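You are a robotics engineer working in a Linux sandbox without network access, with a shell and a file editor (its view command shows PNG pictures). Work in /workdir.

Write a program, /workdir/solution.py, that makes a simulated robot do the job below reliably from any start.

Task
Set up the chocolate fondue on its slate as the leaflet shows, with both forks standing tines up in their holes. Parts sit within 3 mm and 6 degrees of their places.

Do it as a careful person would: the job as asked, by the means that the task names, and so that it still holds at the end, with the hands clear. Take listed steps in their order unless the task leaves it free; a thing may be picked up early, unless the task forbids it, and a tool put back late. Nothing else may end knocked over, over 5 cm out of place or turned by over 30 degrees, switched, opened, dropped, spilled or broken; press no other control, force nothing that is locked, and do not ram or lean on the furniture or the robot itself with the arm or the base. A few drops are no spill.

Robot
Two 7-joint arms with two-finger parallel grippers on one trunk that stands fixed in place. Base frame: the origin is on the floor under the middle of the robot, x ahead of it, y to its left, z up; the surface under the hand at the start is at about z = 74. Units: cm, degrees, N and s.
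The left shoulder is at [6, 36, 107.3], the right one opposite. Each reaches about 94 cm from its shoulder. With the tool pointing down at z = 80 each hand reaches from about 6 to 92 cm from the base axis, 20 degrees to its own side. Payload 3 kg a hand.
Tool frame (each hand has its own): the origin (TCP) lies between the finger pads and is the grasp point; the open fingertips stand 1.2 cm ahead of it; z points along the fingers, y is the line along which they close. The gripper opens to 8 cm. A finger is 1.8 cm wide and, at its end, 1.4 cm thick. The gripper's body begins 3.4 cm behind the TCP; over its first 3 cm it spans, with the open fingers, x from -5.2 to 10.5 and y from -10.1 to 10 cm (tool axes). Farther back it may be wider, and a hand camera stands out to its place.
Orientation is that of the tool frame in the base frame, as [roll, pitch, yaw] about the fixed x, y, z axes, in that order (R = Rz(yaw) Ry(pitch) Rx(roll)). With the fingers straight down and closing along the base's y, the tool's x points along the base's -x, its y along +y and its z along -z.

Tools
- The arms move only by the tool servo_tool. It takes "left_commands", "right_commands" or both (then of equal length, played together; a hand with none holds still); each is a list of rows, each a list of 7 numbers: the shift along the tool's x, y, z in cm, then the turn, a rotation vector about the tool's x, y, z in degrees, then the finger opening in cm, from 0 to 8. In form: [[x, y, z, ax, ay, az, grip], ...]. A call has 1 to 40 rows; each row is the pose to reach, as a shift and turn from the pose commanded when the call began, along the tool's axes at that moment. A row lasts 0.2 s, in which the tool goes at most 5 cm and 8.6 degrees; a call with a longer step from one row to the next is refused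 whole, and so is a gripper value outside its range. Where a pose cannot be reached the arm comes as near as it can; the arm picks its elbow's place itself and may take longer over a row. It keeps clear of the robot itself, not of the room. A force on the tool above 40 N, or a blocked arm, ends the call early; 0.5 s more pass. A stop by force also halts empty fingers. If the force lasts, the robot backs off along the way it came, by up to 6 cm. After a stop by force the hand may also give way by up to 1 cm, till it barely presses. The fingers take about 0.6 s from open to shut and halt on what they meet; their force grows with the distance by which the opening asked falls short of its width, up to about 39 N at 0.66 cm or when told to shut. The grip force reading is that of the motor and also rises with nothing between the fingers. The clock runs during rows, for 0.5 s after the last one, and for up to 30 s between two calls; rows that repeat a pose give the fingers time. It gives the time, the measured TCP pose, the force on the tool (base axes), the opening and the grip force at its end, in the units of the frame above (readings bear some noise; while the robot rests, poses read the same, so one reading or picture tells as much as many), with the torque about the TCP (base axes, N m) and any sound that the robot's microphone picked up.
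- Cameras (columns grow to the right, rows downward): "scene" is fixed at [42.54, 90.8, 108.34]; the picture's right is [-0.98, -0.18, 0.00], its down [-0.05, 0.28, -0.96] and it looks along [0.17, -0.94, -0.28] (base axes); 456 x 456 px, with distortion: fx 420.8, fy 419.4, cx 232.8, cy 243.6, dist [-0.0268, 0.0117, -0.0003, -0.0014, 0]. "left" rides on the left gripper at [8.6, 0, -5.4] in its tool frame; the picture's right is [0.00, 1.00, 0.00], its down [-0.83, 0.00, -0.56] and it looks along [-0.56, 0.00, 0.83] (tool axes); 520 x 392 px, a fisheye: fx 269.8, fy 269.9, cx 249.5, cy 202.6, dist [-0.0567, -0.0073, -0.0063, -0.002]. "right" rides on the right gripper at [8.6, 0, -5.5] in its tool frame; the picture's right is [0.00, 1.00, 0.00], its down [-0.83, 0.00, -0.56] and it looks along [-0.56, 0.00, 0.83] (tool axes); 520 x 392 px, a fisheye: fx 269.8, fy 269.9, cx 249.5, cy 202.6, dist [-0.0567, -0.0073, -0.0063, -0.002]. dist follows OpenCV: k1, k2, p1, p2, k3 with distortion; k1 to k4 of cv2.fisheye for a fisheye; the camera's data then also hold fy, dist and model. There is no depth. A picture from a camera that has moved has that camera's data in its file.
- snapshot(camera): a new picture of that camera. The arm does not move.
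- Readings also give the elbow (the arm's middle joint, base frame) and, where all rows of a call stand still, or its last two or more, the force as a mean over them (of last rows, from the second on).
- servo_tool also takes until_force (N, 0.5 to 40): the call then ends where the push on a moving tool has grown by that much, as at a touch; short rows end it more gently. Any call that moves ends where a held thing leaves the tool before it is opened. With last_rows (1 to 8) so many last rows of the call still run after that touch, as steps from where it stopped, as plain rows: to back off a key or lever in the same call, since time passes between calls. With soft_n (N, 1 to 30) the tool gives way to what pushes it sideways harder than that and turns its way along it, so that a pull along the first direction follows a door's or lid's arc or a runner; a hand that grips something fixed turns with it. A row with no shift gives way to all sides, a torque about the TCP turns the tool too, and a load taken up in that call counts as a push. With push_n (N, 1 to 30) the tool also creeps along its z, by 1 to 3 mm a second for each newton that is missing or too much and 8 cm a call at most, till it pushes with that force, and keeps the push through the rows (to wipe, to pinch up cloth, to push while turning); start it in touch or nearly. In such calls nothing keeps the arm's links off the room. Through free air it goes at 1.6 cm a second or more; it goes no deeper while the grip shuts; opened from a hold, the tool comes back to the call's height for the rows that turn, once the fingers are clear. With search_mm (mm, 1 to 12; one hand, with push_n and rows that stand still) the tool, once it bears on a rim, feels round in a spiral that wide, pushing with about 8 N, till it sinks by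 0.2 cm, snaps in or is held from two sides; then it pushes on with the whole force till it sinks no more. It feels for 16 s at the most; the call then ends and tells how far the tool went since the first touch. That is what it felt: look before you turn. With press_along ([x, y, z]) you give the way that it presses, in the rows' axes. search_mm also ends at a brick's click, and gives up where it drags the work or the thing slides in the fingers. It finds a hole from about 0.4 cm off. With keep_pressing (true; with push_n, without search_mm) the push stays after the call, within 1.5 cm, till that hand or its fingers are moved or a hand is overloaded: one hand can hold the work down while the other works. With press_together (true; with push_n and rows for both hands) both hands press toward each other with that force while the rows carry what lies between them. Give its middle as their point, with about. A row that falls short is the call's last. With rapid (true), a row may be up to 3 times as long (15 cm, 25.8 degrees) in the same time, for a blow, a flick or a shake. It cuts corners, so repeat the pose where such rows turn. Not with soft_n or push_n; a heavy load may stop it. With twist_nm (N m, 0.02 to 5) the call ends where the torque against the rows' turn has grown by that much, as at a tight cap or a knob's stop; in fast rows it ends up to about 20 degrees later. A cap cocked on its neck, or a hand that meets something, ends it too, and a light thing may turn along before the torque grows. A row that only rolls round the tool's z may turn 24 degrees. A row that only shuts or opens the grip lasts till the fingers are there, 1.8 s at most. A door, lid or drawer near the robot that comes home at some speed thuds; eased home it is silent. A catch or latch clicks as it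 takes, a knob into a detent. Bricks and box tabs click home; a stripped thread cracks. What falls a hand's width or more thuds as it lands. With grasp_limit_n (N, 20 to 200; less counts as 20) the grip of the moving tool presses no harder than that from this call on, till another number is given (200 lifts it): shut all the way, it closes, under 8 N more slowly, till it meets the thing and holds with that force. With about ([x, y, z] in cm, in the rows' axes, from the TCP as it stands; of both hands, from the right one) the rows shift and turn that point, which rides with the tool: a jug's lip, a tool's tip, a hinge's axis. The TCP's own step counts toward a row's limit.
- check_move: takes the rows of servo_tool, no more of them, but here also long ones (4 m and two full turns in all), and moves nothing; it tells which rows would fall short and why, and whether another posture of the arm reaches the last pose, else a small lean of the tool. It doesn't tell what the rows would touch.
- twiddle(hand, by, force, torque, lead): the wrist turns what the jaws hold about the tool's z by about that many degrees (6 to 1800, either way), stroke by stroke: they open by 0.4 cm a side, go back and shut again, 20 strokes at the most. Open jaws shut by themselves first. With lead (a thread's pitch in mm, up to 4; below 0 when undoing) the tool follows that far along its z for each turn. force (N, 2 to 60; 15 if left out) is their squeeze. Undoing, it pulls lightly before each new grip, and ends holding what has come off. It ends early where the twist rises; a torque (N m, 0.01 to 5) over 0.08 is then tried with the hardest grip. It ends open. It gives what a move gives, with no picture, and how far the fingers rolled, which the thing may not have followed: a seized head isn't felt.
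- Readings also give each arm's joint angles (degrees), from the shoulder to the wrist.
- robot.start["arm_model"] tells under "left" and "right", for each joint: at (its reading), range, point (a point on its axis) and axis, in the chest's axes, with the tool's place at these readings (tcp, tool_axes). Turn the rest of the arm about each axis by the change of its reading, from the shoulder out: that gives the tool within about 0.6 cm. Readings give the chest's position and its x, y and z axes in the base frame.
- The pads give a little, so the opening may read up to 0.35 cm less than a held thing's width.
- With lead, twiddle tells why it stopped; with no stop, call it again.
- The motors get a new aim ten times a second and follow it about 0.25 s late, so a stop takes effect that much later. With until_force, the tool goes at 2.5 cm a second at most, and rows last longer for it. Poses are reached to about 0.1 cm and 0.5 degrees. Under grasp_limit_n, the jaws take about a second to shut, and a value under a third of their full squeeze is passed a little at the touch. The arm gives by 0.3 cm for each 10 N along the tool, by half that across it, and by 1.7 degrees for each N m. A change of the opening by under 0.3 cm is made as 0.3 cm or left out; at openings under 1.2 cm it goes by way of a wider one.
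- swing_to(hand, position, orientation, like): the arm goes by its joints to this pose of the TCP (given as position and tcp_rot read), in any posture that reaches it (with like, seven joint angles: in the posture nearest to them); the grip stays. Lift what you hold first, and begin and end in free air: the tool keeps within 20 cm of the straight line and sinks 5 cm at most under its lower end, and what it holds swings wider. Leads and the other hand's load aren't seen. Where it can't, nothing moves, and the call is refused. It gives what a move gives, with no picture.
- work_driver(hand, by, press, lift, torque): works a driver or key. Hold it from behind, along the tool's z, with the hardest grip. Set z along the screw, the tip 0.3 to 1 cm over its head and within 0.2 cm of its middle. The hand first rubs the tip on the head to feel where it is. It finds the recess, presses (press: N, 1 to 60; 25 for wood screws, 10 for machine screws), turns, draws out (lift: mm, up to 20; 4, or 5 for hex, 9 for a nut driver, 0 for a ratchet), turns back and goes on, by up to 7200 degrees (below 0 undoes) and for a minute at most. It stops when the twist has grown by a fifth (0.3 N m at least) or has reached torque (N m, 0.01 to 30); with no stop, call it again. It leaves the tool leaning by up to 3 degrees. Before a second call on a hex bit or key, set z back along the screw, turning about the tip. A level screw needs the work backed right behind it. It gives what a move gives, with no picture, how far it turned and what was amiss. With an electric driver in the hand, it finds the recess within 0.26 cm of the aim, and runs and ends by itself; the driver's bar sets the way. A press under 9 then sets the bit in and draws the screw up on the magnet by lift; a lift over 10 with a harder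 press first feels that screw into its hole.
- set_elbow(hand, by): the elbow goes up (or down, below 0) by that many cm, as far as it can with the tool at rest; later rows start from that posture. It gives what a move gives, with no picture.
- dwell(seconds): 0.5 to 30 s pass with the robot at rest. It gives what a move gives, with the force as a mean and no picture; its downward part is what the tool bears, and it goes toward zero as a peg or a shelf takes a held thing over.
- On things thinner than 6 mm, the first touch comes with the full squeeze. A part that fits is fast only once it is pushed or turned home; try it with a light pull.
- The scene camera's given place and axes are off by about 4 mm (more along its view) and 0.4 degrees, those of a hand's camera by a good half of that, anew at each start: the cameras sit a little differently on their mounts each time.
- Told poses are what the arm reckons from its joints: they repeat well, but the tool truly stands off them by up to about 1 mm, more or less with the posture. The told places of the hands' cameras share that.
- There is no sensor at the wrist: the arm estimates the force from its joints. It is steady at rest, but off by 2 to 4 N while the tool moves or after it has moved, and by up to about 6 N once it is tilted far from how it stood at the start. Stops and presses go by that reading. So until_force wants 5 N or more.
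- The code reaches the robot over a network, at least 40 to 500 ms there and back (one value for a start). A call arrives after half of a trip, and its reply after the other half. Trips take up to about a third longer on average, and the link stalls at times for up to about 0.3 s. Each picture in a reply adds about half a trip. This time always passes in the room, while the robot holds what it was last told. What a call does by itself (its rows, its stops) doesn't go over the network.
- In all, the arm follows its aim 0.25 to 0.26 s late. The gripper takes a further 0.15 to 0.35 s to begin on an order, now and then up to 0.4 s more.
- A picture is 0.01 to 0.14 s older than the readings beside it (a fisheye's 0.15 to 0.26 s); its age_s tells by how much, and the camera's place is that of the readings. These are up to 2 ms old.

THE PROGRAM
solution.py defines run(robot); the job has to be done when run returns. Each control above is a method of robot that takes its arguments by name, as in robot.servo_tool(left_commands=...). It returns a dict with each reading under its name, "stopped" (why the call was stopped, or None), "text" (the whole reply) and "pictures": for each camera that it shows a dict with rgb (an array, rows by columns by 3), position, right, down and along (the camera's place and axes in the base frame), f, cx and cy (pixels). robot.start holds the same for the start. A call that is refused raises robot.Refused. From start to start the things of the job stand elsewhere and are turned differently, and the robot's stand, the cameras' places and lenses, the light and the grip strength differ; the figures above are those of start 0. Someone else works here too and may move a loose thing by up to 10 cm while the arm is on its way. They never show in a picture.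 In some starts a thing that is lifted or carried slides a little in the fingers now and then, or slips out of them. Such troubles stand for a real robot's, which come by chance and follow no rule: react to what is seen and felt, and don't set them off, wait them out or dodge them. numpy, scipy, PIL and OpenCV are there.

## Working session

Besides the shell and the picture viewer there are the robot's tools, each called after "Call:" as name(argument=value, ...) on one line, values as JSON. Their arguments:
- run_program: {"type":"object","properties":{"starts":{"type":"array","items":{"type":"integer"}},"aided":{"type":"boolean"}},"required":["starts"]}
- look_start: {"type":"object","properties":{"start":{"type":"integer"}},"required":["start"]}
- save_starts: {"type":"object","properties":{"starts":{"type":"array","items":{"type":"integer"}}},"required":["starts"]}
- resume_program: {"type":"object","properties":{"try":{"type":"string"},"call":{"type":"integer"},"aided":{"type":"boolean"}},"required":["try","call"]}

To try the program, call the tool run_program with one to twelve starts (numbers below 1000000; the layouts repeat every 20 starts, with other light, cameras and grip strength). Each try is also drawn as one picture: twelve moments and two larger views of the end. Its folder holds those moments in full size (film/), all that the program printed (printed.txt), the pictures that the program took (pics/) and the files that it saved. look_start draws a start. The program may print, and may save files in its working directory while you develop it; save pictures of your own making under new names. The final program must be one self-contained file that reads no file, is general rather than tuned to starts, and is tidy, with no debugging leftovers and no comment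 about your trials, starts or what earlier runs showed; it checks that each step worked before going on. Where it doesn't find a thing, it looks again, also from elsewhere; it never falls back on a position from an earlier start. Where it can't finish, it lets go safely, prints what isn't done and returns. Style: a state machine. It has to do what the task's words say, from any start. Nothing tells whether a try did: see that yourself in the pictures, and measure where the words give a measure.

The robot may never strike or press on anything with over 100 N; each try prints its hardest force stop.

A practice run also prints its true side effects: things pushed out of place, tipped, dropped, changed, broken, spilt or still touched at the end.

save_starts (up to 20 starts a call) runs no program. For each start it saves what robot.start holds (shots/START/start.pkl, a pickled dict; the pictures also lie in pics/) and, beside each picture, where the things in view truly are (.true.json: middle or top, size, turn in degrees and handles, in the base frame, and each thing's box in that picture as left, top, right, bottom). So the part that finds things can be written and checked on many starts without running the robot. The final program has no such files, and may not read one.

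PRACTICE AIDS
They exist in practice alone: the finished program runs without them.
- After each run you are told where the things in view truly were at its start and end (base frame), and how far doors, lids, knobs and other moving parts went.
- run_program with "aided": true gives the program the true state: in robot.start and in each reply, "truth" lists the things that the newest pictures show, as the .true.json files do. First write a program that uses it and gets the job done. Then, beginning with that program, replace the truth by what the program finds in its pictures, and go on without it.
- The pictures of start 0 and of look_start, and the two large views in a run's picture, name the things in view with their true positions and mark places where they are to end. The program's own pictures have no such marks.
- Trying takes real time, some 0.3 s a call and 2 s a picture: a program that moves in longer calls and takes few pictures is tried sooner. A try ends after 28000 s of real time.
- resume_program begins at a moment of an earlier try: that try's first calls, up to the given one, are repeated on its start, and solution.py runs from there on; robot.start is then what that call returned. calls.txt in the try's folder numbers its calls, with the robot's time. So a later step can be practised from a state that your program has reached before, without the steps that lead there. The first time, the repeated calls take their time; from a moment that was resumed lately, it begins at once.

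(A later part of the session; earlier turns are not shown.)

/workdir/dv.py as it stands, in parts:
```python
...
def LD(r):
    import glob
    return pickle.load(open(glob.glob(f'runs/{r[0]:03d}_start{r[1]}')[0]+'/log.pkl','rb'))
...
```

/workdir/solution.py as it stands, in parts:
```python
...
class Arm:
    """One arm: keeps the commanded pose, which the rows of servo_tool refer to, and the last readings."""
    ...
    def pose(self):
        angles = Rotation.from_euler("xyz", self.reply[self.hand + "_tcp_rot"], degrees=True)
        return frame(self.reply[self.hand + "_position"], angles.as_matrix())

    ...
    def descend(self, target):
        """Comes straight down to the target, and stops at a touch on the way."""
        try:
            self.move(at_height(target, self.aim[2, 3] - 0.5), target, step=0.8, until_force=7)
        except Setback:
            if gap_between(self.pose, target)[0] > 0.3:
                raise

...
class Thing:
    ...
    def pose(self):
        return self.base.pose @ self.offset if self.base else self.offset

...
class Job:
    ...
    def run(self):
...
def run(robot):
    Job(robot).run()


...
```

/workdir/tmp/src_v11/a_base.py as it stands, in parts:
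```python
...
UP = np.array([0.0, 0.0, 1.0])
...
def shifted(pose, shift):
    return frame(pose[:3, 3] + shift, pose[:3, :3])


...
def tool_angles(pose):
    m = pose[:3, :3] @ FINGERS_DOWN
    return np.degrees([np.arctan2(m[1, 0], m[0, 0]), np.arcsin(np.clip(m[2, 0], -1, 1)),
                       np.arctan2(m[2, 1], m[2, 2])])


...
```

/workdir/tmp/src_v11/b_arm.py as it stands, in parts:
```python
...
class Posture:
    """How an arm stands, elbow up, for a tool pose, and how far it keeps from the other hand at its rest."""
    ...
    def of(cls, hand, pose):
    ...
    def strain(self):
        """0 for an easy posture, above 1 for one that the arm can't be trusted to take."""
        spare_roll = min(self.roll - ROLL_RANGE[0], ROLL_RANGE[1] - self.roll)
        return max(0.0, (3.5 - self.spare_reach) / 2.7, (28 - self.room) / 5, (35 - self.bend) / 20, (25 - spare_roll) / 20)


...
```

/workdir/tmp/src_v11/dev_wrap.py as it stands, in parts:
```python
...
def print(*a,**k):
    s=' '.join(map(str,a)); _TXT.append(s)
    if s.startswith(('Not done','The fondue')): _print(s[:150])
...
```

View /workdir/runs/012_start0/film.png

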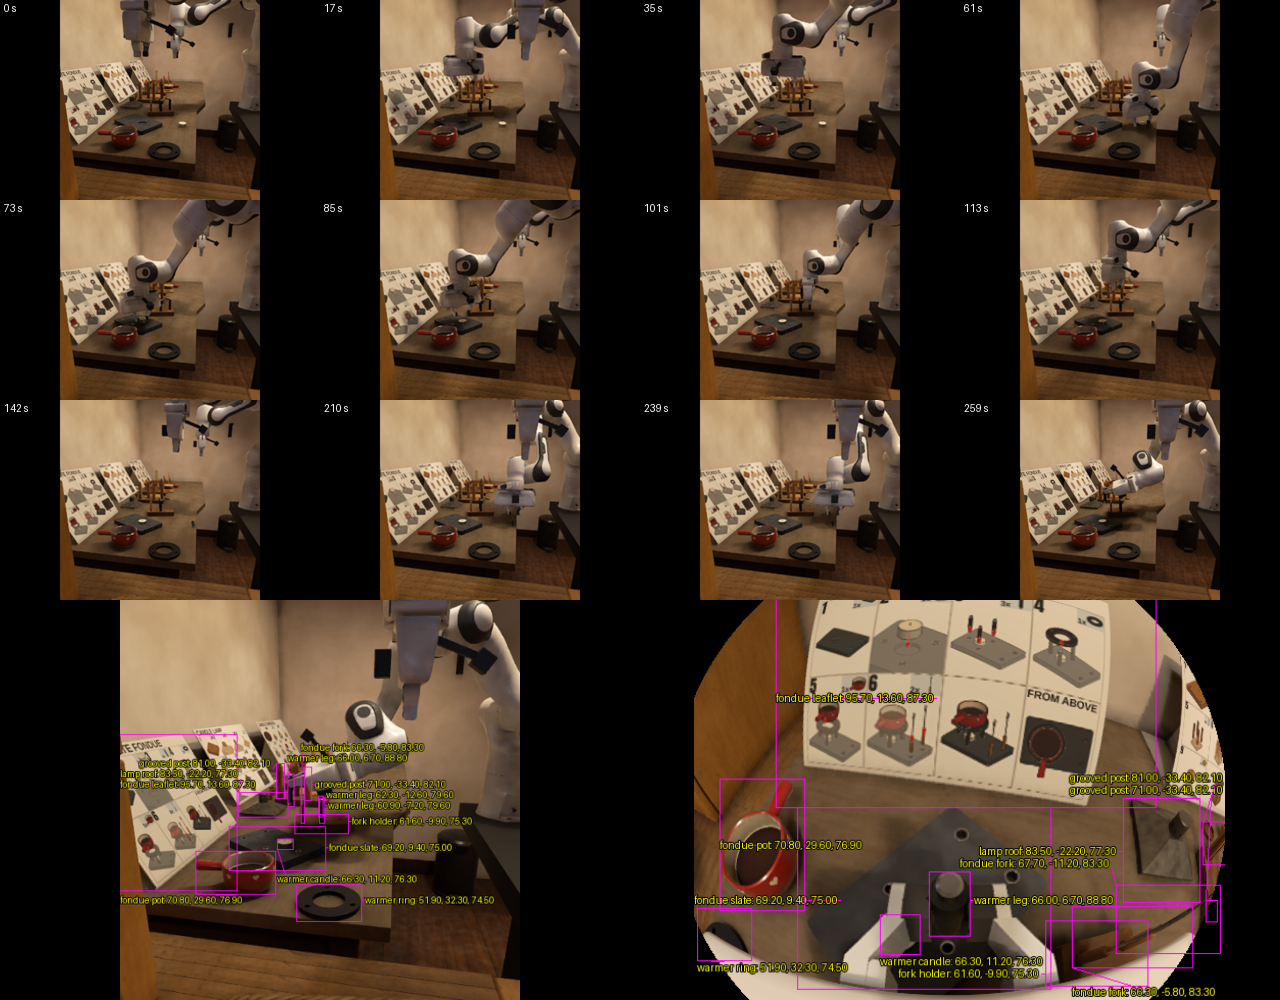

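```bash
cd /workdir && grep -h "find holder" runs/011_start4/dev.txt; python - <<'P'
from PIL import Image
import numpy as np
for f in ['000_left','003_left','007_right']:
    try:
        a=np.array(Image.open(f'runs/011_start4/pics/{f}.png')).astype(int); b=np.array(Image.open(f'runs/012_start4/pics/{f}.png')).astype(int)
        print(f,np.abs(a-b).mean(),a.mean(),b.mean())
    except Exception as e: print(e)
P
ls runs/012_start4/pics; echo; for d in runs/00[89]* runs/01[012]*; do [ -f $d/dev.txt ] && echo "$d $(grep 'find holder' $d/dev.txt | head -3 | awk '{print $4,$5}' | tr '\n' ' ') | $(grep 'find pot' $d/dev.txt | head -2 | awk '{print $4}' | tr '\n' ' ')| $(grep 'find ring' $d/dev.txt | head -2 | awk '{print $4}' | tr '\n' ' ')| $(grep 'find slate' $d/dev.txt | head -2 | awk '{print $4}' | tr '\n' ' ')| $(grep 'find candle' $d/dev.txt | head -2 | awk '{print $4}' | tr '\n' ' ')"; done
```

```text
    [0] find holder m1.26 0.61/69 [ 78.66 -56.3   74.  ] -151
    [1] find holder m1.32 0.61/106 [ 57.28 -19.06  74.  ] -88
000_left 0.003077577184720042 81.77051118524332 81.76945153061224
003_left 0.004632718472004187 70.82880690737834 70.8284291601256
007_right 1.3573014782836212 87.33544283097855 87.36378368655154
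000_left.json
000_left.png
000_right.json
000_right.png
000_scene.json
000_scene.png
003_left.json
003_left.png
007_right.json
007_right.png
011_left.json
011_left.png
015_right.json
015_right.png
019_left.json
019_left.png
023_right.json
023_right.png

runs/008_start101 m1.58 0.89/329 m1.61 0.82/341  | m1.16 m1.00 | m1.66 m1.67 | m1.65 m1.49 | m1.93 m1.94 
runs/008_start103 m1.57 0.83/327 m1.59 0.85/342 m1.16 0.42/182  | m1.06 m1.06 | m1.65 m1.74 | m1.61 m1.75 | m1.94 m1.95 
runs/008_start104 m1.57 0.88/338 m1.53 0.80/343  | m1.27 m1.06 | m1.68 m1.72 | m1.70 m1.70 | m1.97 m1.93 
runs/008_start105 m1.49 0.84/328 m1.59 0.82/331  | m1.12 m1.02 | m1.67 m1.71 | m1.49 m1.58 | m1.95 m1.89 
runs/008_start106 m1.49 0.79/338 m1.57 0.85/338  | m1.11 m1.05 | m1.64 m1.79 | m1.51 m1.72 | m1.94 m1.11 
runs/008_start107 m1.21 0.55/232 m1.61 0.88/341  | m1.29 m0.98 | m1.63 m1.78 | m1.58 m1.67 | m1.94 m1.96 
runs/008_start108 m0.00  m1.64 0.83/343  | m1.15 m0.90 | m1.70 m1.72 | m1.69 m1.54 | m1.95 m1.95 
runs/008_start109 m1.52 0.85/340 m1.56 0.81/342  | m1.15 m0.87 | m1.58 m1.74 | m1.41 m1.61 | m1.94 m1.96 
runs/009_start110 m1.44 0.80/325 m1.61 0.82/324  | m1.10 m1.05 | m1.46 m1.67 | m1.66 m1.51 | m1.97 m1.96 
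runs/009_start111 m1.18 0.46/289 m1.64 0.89/338  | m1.10 m1.01 | m1.72 m1.62 | m1.57 m1.70 | m1.91 m1.96 
runs/009_start112 m1.52 0.86/334 m1.64 0.84/339  | m1.11 m0.90 | m1.49 m1.52 | m1.67 m1.61 | m1.97 m1.92 
runs/009_start113 m1.51 0.83/334 m1.59 0.85/338  | m1.09 m0.92 | m1.43 m1.56 | m1.73 m1.52 | m1.93 m1.95 
runs/009_start114 m1.55 0.83/334 m1.53 0.79/338  | m1.13 m0.96 | m1.45 m1.47 | m1.64 m1.47 | m1.90 m1.91 
runs/009_start115 m1.52 0.81/326 m1.61 0.82/339  | m1.14 m0.86 | m1.44 m1.52 | m1.57 m1.65 | m1.93 m1.94 
runs/009_start116 m1.59 0.86/323 m1.56 0.76/339  | m1.16 m0.97 | m1.44 m1.52 | m1.60 m1.50 | m1.96 m1.96 
runs/009_start117 m1.10 0.46/189 m1.57 0.83/340  | m1.22 m0.93 | m1.39 m1.57 | m1.63 m1.56 | m1.94 m1.81 
runs/009_start118 m1.49 0.82/328 m1.61 0.89/341  | m1.14 m0.94 | m1.43 m1.55 | m1.54 m1.54 | m1.93 m1.96 
runs/009_start119 m1.54 0.88/330 m1.55 0.78/323  | m1.03 m1.05 | m1.56 m1.50 | m1.51 m1.52 | m1.96 m1.95 
runs/009_start120 m1.49 0.78/335 m1.55 0.77/338  | m1.09 m0.00 | m1.41 m1.49 | m1.37 m1.56 | m1.91 m1.94 
runs/009_start122 m1.45 0.79/329 m1.59 0.84/337  | m1.16 m1.03 | m1.50 m1.80 | m1.65 m1.57 | m1.95 m1.94 
runs/010_start110 m1.11 0.46/106 m1.39 0.61/106  | m1.10 m1.08 | m1.49 m1.65 | m1.61 m1.49 | m1.94 m1.96 
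runs/010_start112 m1.47 0.79/106 m1.70 0.89/347  | m1.16 m0.88 | m1.56 m1.54 | m1.64 m1.62 | m1.96 m1.95 
runs/010_start114 m1.18 0.46/106 m1.45 0.71/106  | m1.14 m0.89 | m1.48 m1.49 | m1.59 m1.46 | m1.96 m1.91 
runs/010_start115 m1.29 0.56/106 m1.42 0.62/106  | m1.17 m0.78 | m1.44 m1.52 | m1.57 m1.62 | m1.93 m1.94 
runs/010_start117 m1.27 0.55/106 m1.52 0.79/106  | m1.22 m0.97 | m1.47 m1.55 | m1.55 m1.57 | m1.93 m1.76 
runs/011_start0 m1.49 0.77/106 m1.59 0.82/348  | m1.05 m1.03 | m1.47 m1.59 | m1.46 m1.64 | m1.92 m1.92 
runs/011_start1 m1.12 0.43/106 m1.43 0.70/106  | m1.14 m0.89 | m1.65 m1.61 | m1.71 m1.44 | m1.96 m1.94 
runs/011_start2 m1.42 0.74/106 m1.56 0.82/346  | m1.11 m0.89 | m1.51 m1.81 | m1.53 m1.39 | m1.92 m1.94 
runs/011_start3 m1.30 0.55/106 m1.48 0.74/106  | m0.97 m1.05 | m1.38 m1.54 | m1.49 m1.57 | m1.94 m1.96 
runs/011_start4 m1.26 0.61/69 m1.32 0.61/106  | m1.18 m0.96 | m1.43 m1.56 | m1.71 m1.47 | m1.93 m1.93 
runs/011_start5 m1.36 0.69/106 m1.59 0.83/337  | m1.05 m0.93 | m1.49 m1.55 | m1.45 m1.60 | m1.95 m1.93 
runs/011_start6 m1.16 0.49/106 m1.34 0.58/106  | m1.16 m0.92 | m1.39 m1.27 | m1.37 m1.41 | m1.90 m1.25 
runs/011_start7 m1.30 0.55/106 m1.40 0.69/106  | m1.34 m1.14 | m1.49 m1.54 | m1.60 m1.68 | m1.95 m1.93 
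runs/012_start1 m1.12 0.43/106 m1.42 0.68/106  | m1.14 m0.90 | m1.65 m1.71 | m1.71 m1.43 | m1.96 m1.95 
runs/012_start2 m1.42 0.74/106 m1.56 0.84/346  | m1.13 m0.89 | m1.60 m1.80 | m1.54 m1.36 | m1.92 m1.93 
runs/012_start3 m1.30 0.55/106 m1.49 0.76/106  | m0.97 m1.03 | m1.38 m1.57 | m1.49 m1.63 | m1.94 m1.96 
runs/012_start4 m1.27 0.62/69 m1.28 0.58/106 m1.12 0.42/105  | m1.19 m0.95 | m1.43 m1.55 | m1.71 m1.46 | m1.93 m1.92 
runs/012_start5 m1.35 0.68/106 m1.57 0.80/337  | m1.07 m0.93 | m1.50 m1.55 | m1.46 m1.61 | m1.95 m1.92 
runs/012_start6 m1.14 0.47/106 m1.32 0.56/106  | m1.16 m0.93 | m1.39 m1.26 | m1.39 m1.43 | m1.91 m1.18 
runs/012_start7 m1.27 0.52/106 m1.35 0.64/106  | m1.31 m1.13 | m1.47 m1.61 | m1.64 m1.71 | m1.96 m1.93 
```

```bash
cd /workdir && awk '/^release fork 2 t81/,/^feel fork 2 t901/' runs/012_start1/dev.txt | cut -c1-170 | head -60; echo; awk '/^choose leg 1 t1[6-9]/,/^sight leg 1 t242/' runs/012_start5/dev.txt | grep -v "measure_\|relocate" | cut -c1-170 | tail -30; cat dv.py
```

```text
release fork 2 t814.9
check fork 2 t819.1
    [105] measure_base slate s0.71/121 [-0.01 -0.01  0.01  0.01  0.02 -0.03]
    [105] check fork s0.99/45 [ 0.    0.01  0.03 -0.21 -0.19 -0.  ]
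    TROUBLE the fork doesn't sit as it should
    truth [([54.6, 7.4, 82.7], 50.0, 0, [74.6, 90.8])] [54.36  7.29 74.6 ]
choose fork 2 t819.1
    plan fork 2 left [54.36  7.29 74.6 ] [-6.34 -8.    0.  ] [-21.34  -8.     0.  ] 1.7
sight fork 2 t828.3
    [106] measure_base slate s0.86/254 [-0.07  0.01 -0.    0.    0.01 -0.54]
approach fork 2 t832.3
    [107] relocate slate* s0.87/252 [-0.01  0.01  0.    0.    0.   -0.02]
    [108] relocate slate* s0.90/247 [ 0.04 -0.01  0.    0.    0.   -0.  ]
grasp fork 2 t840.7
    SETBACK the fingers missed the fork
recover fork 2 t845.1
choose fork 2 t849.3
    plan fork 2 left [54.51  7.32 74.6 ] [-126.9    0.     0. ] [-21.9   0.    0. ] 0.3
sight fork 2 t849.3
    [109] measure_base slate s0.90/245 [ 0.02 -0.    0.02  0.03  0.   -0.1 ]
approach fork 2 t852.2
    [110] relocate slate* s0.87/216 [-0.01 -0.01  0.    0.    0.   -0.06]
    [111] relocate slate* s0.88/223 [ 0.01 -0.01  0.    0.    0.    0.03]
grasp fork 2 t863.3
    width 0.21
lift fork 2 t873.0
    [112] measure_hold fork s0.95/57 [-0.04 -0.03 -0.   -0.06  0.22 -0.  ]
    [112] measure_hold fork* s0.94/57 [-0.02 -0.02 -0.11 -0.09  0.15 -0.  ]
carry fork 2 t875.2
align fork 2 t882.0
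    [113] measure_hold fork s1.00/57 [-0.07  0.01 -0.   -0.07  0.38  0.  ]
    [113] measure_hold fork* s1.00/57 [-0.03  0.01 -0.15 -0.07  0.27 -0.  ]
    [113] measure_base slate s0.88/203 [-0.01  0.01  0.01  0.01 -0.    0.05]
    [114] measure_hold fork s0.95/57 [-0.07 -0.01 -0.01 -0.1   0.24  0.  ]
    [114] measure_hold fork* s0.95/57 [-0.   -0.   -0.2  -0.12  0.12  0.  ]
    [114] measure_base slate s0.90/193 [ 0.03 -0.02  0.    0.02  0.01 -0.01]
insert fork 2 t885.0
    lower True [ 0.02 -0.02  1.63] -> [ 0.04 -0.01  1.41] [1.2, -0.6, 1.2]
    lower True [ 0.04 -0.01  1.41] -> [ 0.11 -0.    0.91] [1.1, -0.3, 0.4]
align fork 2 t901.4
    [115] measure_hold fork s0.92/57 [-0.02 -0.02  0.01 -0.06  0.81  0.  ]
    [115] measure_hold fork* s0.95/57 [-0.06 -0.02  0.01 -0.05  0.69 -0.  ]
    [115] measure_base slate s0.90/194 [-0.03  0.    0.    0.02  0.01  0.02]
feel fork 2 t901.4

choose leg 1 t172.4
    plan leg 2 right [61.26 -5.87 74.47] [100.65   5.31   0.15] [176.67 -82.     0.  ] 1.1
sight leg 2 t172.4
approach leg 2 t192.7
grasp leg 2 t209.3
    width 1.31
lift leg 2 t214.6
carry leg 2 t216.4
align leg 2 t223.0
feel leg 2 t223.0
    lower True [ 0.46 -0.93  2.65] -> [ 0.43 -0.96  0.62] [-0.9, -3.5, -0.3]
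    slid 0.04
align leg 2 t230.2
insert leg 2 t230.2
    lower True [ 0.02 -0.01  1.11] -> [-0.02 -0.02  0.  ] [-2.1, -3.0, -1.0]
release leg 2 t236.6
check leg 2 t240.0
    [36] check leg s0.78/62 [ 0.05 -0.    0.05 -0.24 -0.09 -0.  ]
    truth [([51.0, 2.8, 79.0], -180.0, 180, [75.1, 82.9])] [51.06  2.93 75.1 ]
choose leg 2 t240.0
    plan leg 1 right [ 70.47 -20.28  75.7 ] [-53.85   8.     0.  ] [86.78  8.    0.  ] 2.0
sight leg 1 t240.0
    SETBACK no clear way
recover leg 1 t240.0
choose leg 1 t242.9
    plan leg 1 right [ 69.61 -25.81  75.7 ] [36.15  8.    0.  ] [86.78  8.    0.  ] 2.2
sight leg 1 t242.9
import json,pickle,time,os
for f in ['a_base','b_arm','c_plan','d_view','e_find','dev_truth']:
    if os.path.exists(f'src/{f}.py'): exec(open(f'src/{f}.py').read())
np.set_printoptions(precision=2,suppress=True,linewidth=200)
I=np.eye(4)
def V(e,mount=I): return View(e['pic'],e['pose'],e['width'],mount)
def TW(e): t=e['truth']; return true_world(t['things'] if isinstance(t,dict) else t)
def overlay(view,pieces,pose,others=(),size=360,label=''):
    rows=view.visible_edges(pieces,pose,others)
    rows=rows[rows[:,9]>0]
    if len(rows)==0: return np.zeros((size,size,3),np.uint8)
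    px,n=view.normals(rows,pose); f,_,d=view.match(rows,pose,2.)
    c=(px.max(0)+px.min(0))/2; sc=size/(np.ptp(px,axis=0).max()+24)
    M=np.array([[-sc,0,size/2+sc*c[0]],[0,-sc,size/2+sc*c[1]]])
    im=cv2.warpAffine((255*(view.rgb/255)**.6).astype(np.uint8),M,(size,size),flags=cv2.INTER_CUBIC)[:,:,::-1].copy()
    for p,q,dd,lo in zip(px,f,d,rows[:,10]):
        a=tuple(((M@[*p,1])*16).astype(int).tolist()); ok=dd>.5 and np.linalg.norm(p-q)<.9*lo
        cv2.circle(im,a,20,(0,255,0) if ok else (0,0,255),-1,cv2.LINE_AA,4)
    cv2.putText(im,label,(3,14),0,.45,(255,255,0),1); return im
def sheet(ims,cols,f='tmp/a.png'):
    ims=list(ims)
    while len(ims)%cols: ims.append(np.zeros_like(ims[0]))
    cv2.imwrite(f,np.vstack([np.hstack(ims[r:r+cols]) for r in range(0,len(ims),cols)]))
def pv(P): 
    return np.r_[P[:3,3],Rotation.from_matrix(P[:3,:3]).as_rotvec(degrees=True)]

def LD(r):
    import glob
    return pickle.load(open(glob.glob(f'runs/{r[0]:03d}_start{r[1]}')[0]+'/log.pkl','rb'))
def OT(e): return [(a,p) for i,(a,p,_) in enumerate(e['world']) if i!=e['part'] and p is not None]
def crop(v,P,pts,size=(220,560),margin=8,g=.6):
    px=v.project(carry(P,pts)); c=(px.max(0)+px.min(0))/2; sc=min(np.array(size)/(np.ptp(px,axis=0)+margin))
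    M=np.array([[-sc,0,size[0]/2+sc*c[0]],[0,-sc,size[1]/2+sc*c[1]]])
    return cv2.warpAffine((255*(v.rgb/255)**g).astype(np.uint8),M,size,flags=cv2.INTER_CUBIC)[:,:,::-1].copy(),M
def dots(im,M,px,col=(0,255,0)):
    for p in px: cv2.circle(im,tuple(((M@[*p,1])*16).astype(int).tolist()),16,col,-1,cv2.LINE_AA,4)
```

```bash
cd /workdir && cat > rim.py <<'P'
import glob,re,sys,collections
st=collections.defaultdict(list)
for d in sorted(sum([glob.glob(f'runs/{a}*') for a in sys.argv[1:]],[])):
    try: txt=open(d+'/dev.txt').read().split('\n')
    except: continue
    cur=None; seq={}
    for l in txt:
        if l[:1]!=' ': w=l.split(); cur=(w[0],' '.join(w[1:-1])) if w else None; 
        if cur and cur[0]=='insert' and l[:1]!=' ': seq.setdefault(cur[1],[]).append([])
        if cur and cur[0]=='insert' and l.strip().startswith('lower'):
            v=[float(x) for x in re.findall(r'-?\d+\.\d*',l)]; seq[cur[1]][-1].append(v[5])
    for k,v in seq.items():
        st[k.split()[0]].append((d[5:],k,v))
for kind,L in st.items():
    bad=[x for x in L if len(x[2])>1 or len(x[2][0])>1]
    print(kind,len(L),'with hits',len(bad))
    for b in bad: print('   ',*b)
P
python rim.py 008 009 010 011 012 | cut -c1-200; python - <<'P'
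exec(open('/workdir/dv.py').read().replace("f'src/","f'/workdir/src/"))
L=LD((12,5))
e=L[36]; P=e['pose']; print(P[:3,3],tool_angles(P))
for dz in (0,4,8,12,16):
    p=Posture.of('right',shifted(P,UP*dz)); print(dz,p.strain(),p.spare_reach,p.room,p.bend,p.roll)
P
```

```text
candle 36 with hits 7
    008_start108 candle [[0.53], [0.5], [0.56], [-0.01]]
    009_start110 candle [[-0.95, -0.95], [-0.96, -0.96], [-1.0, -1.0], [-0.95, -0.95], [-0.92, -0.92], [-0.85, -1.07], [-0.85, -1.13], [-0.9, -1.13], [-0.91, -0.91]]
    009_start120 candle [[0.49, 0.01]]
    011_start1 candle [[0.63, 0.48], [0.53, 0.51], [0.19], [0.23]]
    012_start1 candle [[0.7, 0.44], [0.04]]
    012_start2 candle [[0.32, 0.29]]
    012_start6 candle [[0.3, 0.27]]
leg 89 with hits 20
    008_start103 leg 1 [[0.81], [-0.0]]
    008_start104 leg 1 [[0.81], [0.9], [0.92], [0.07]]
    008_start104 leg 2 [[0.78], [0.03]]
    008_start104 leg 3 [[0.86], [0.81], [0.94], [0.01]]
    008_start105 leg 2 [[0.82], [-0.0]]
    008_start107 leg 1 [[0.76], [-0.0]]
    008_start108 leg 1 [[0.67], [-0.01]]
    008_start108 leg 2 [[0.75], [-0.03]]
    009_start115 leg 1 [[0.8, -0.03]]
    009_start117 leg 1 [[0.75, -0.01]]
    009_start117 leg 3 [[0.76, 0.0]]
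    009_start118 leg 2 [[0.76, 0.01]]
    009_start119 leg 3 [[0.83, -0.03]]
    010_start114 leg 2 [[0.76, -0.02]]
    011_start2 leg 1 [[0.79, 0.02]]
    011_start4 leg 1 [[0.8, 0.02]]
    011_start7 leg 1 [[0.91, 0.9], [0.81, 0.68], [0.83, 0.79], [0.89, 0.88], [0.87, 0.83], [0.01]]
    012_start1 leg 1 [[1.19, 1.15], [0.06]]
    012_start1 leg 2 [[0.77, 0.02]]
    012_start7 leg 2 [[0.89, 0.89], [0.91, 0.9], [0.76, 0.01]]
ring 28 with hits 1
    009_start117 ring [[0.87, 0.84], [0.86, 0.84], [0.56, -0.05]]
pot 26 with hits 0
fork 48 with hits 11
    008_start101 fork 1 [[0.66], [0.05]]
    008_start109 fork 1 [[1.25], [0.0]]
    008_start109 fork 2 [[1.22], [0.01]]
    009_start118 fork 1 [[1.41, -0.22], [-0.25]]
    009_start120 fork 1 [[1.28, -0.01], [-0.01]]
    009_start120 fork 2 [[1.4, 1.36], [0.01]]
    010_start112 fork 2 [[1.27, -0.0]]
    010_start114 fork 1 [[1.39, 0.01]]
    011_start1 fork 2 [[1.53, 1.53], [-0.01]]
    012_start1 fork 2 [[1.35, 1.29], [-0.0], [1.41, 0.91], [1.39, 1.38], [1.37, 1.37], [1.35, 1.34], [1.35, 1.32]]
    012_start2 fork 1 [[1.4, 1.4], [0.01]]
slot 1 with hits 0
[50.17  2.88 84.24] [-179.9  -84.1    3.1]
0 0.0 25.520143965254285 32.73007935787792 75.25532217890361 -16.384509688532944
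4 0.0 26.8117753091787 32.73007935787792 73.57935940829908 -19.57367750932059
8 0.0 27.83825079829043 32.73007935787792 71.73603206250093 -23.173241870041835
12 0.0 28.583278053986717 32.73007935787792 69.77152557959468 -27.152827501115098
16 0.0 29.035812332318024 32.73007935787792 67.7419188820901 -31.4756034075979
```

```bash
cd /workdir && python - <<'P'
parts=[open(f'src/{f}.py').read().strip('\n') for f in ['a_base','b_arm','c_plan','d_view','e_find']]
parts.append('''def run(robot):
    import time
    arm=Arm(robot,'right'); arm.opening=0.0
    print(arm.pose[:3,3],tool_angles(arm.pose),arm.width,flush=True)
    t=time.time(); arm.descend(shifted(arm.aim,-UP*6.5)); print(time.time()-t,arm.reply['text'][:300],flush=True)
''')
open('solution.py','w').write('\n\n\n'.join(parts)+'\n')
P
python ov.py 12:1:116 12:1:119 12:1:121 12:1:123 2>&1 | tail -5; cat ov.py
```

```text
exec(open('dv.py').read()); exec(open('src/f_job.py').read())
import sys
ims=[]
for a in sys.argv[1:]:
    r,s,k,*m=a.split(':'); e=LD((int(r),int(s)))[int(k)]; v=V(e,I if e['mount'] is None else e['mount'])
    if m and m[0]=='raw':
        im=(255*(e['pic']['rgb']/255)**.6).astype(np.uint8)[::-1,::-1,::-1]; im=cv2.resize(im,(520,392)); im=np.vstack([im,np.zeros((128,520,3),np.uint8)]); cv2.putText(im,a+' '+e['tag'],(3,410),0,.5,(255,255,0),1); ims.append(im); continue
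    P=e['world'][e['part']][1]; ims.append(overlay(v,[(e['kind'],I)],P,OT(e),520,a+' '+e['tag']))
sheet(ims,3)
```

Call:
resume_program(try="012_start0", call=104, aided=true)

```text
start 0: the program ran to its end; ended at 263 s after 1 calls; force stops 0; side effects: fondue leg is still touched; picture: runs/013_start0/film.png
truly, at the start (base frame, cm): fondue slate middle [69.2, 9.4, 75.0], turned -32.0 degrees; warmer leg middle [60.9, -7.2, 79.6], turned -75.0 degrees; warmer leg middle [62.3, -12.6, 79.6], turned -75.0 degrees; warmer leg middle [56.3, -11.3, 79.6], turned -75.0 degrees; fondue fork middle [66.3, -5.8, 83.3], turned -75.0 degrees; fondue fork middle [67.7, -11.3, 83.3], turned -75.0 degrees; warmer candle middle [47.4, 6.8, 74.9], turned 64.0 degrees; warmer ring middle [51.9, 32.3, 74.5], turned -15.0 degrees; fondue pot middle [70.8, 29.6, 76.9], turned 97.0 degrees; grooved post middle [66.0, -37.4, 82.1], turned 90.0 degrees; grooved post middle [71.0, -33.4, 82.1], turned 180.0 degrees; fork holder middle [61.6, -9.9, 75.3], turned -75.0 degrees; grooved post middle [76.0, -37.4, 82.1], turned 90.0 degrees; grooved post middle [81.0, -33.4, 82.1], turned 90.0 degrees; post holder middle [73.5, -35.4, 75.2], turned -90.0 degrees; lamp roof middle [83.5, -22.2, 77.3], turned -92.0 degrees
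truly, at the end (base frame, cm): fondue slate middle [69.2, 9.4, 75.0], turned -32.0 degrees; warmer leg middle [60.9, -7.2, 79.6], turned -76.0 degrees; warmer leg middle [62.3, -12.6, 79.6], turned -76.0 degrees; warmer leg middle [66.0, 6.6, 82.4], turned -21.0 degrees; fondue fork middle [66.3, -5.8, 83.3], turned -76.0 degrees; fondue fork middle [67.7, -11.2, 83.3], turned -76.0 degrees; warmer candle middle [66.3, 11.2, 76.3], turned 65.0 degrees; warmer ring middle [51.9, 32.3, 74.5], turned -15.0 degrees; fondue pot middle [70.8, 29.6, 76.9], turned 97.0 degrees; fork holder middle [61.6, -9.9, 75.3], turned -76.0 degrees; fondue leaflet middle [95.7, 13.6, 87.3], turned -88.0 degrees; lamp roof middle [83.5, -22.2, 77.3], turned -92.0 degrees; grooved post middle [71.0, -33.4, 82.1], turned 180.0 degrees; grooved post middle [81.0, -33.4, 82.1], turned 90.0 degrees; post holder middle [73.5, -35.4, 75.2], turned -90.0 degrees; grooved post middle [66.0, -37.4, 82.1], turned 90.0 degrees
[65.17  6.51 91.03] [-166.   -71.7    1.2] 1.3
3.3175160884857178 t: 263.0
left_position: [40.03, 34.98, 108.01]
left_tcp_rot: [180.0, 0.0, -179.9]
left_contact_force: [-1.3, 1.2, -0.5]
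left_wrist_torque: [-0.17, -0.08, 0.01]
left_gripper_width: 3.6
left_finger_force: 0.0
left_joint angles: [25.9, -41.2, -21.7, 152.5, -15.3, 67.4, 15.3]
left_elbow: [-6.21, 45.29,
```

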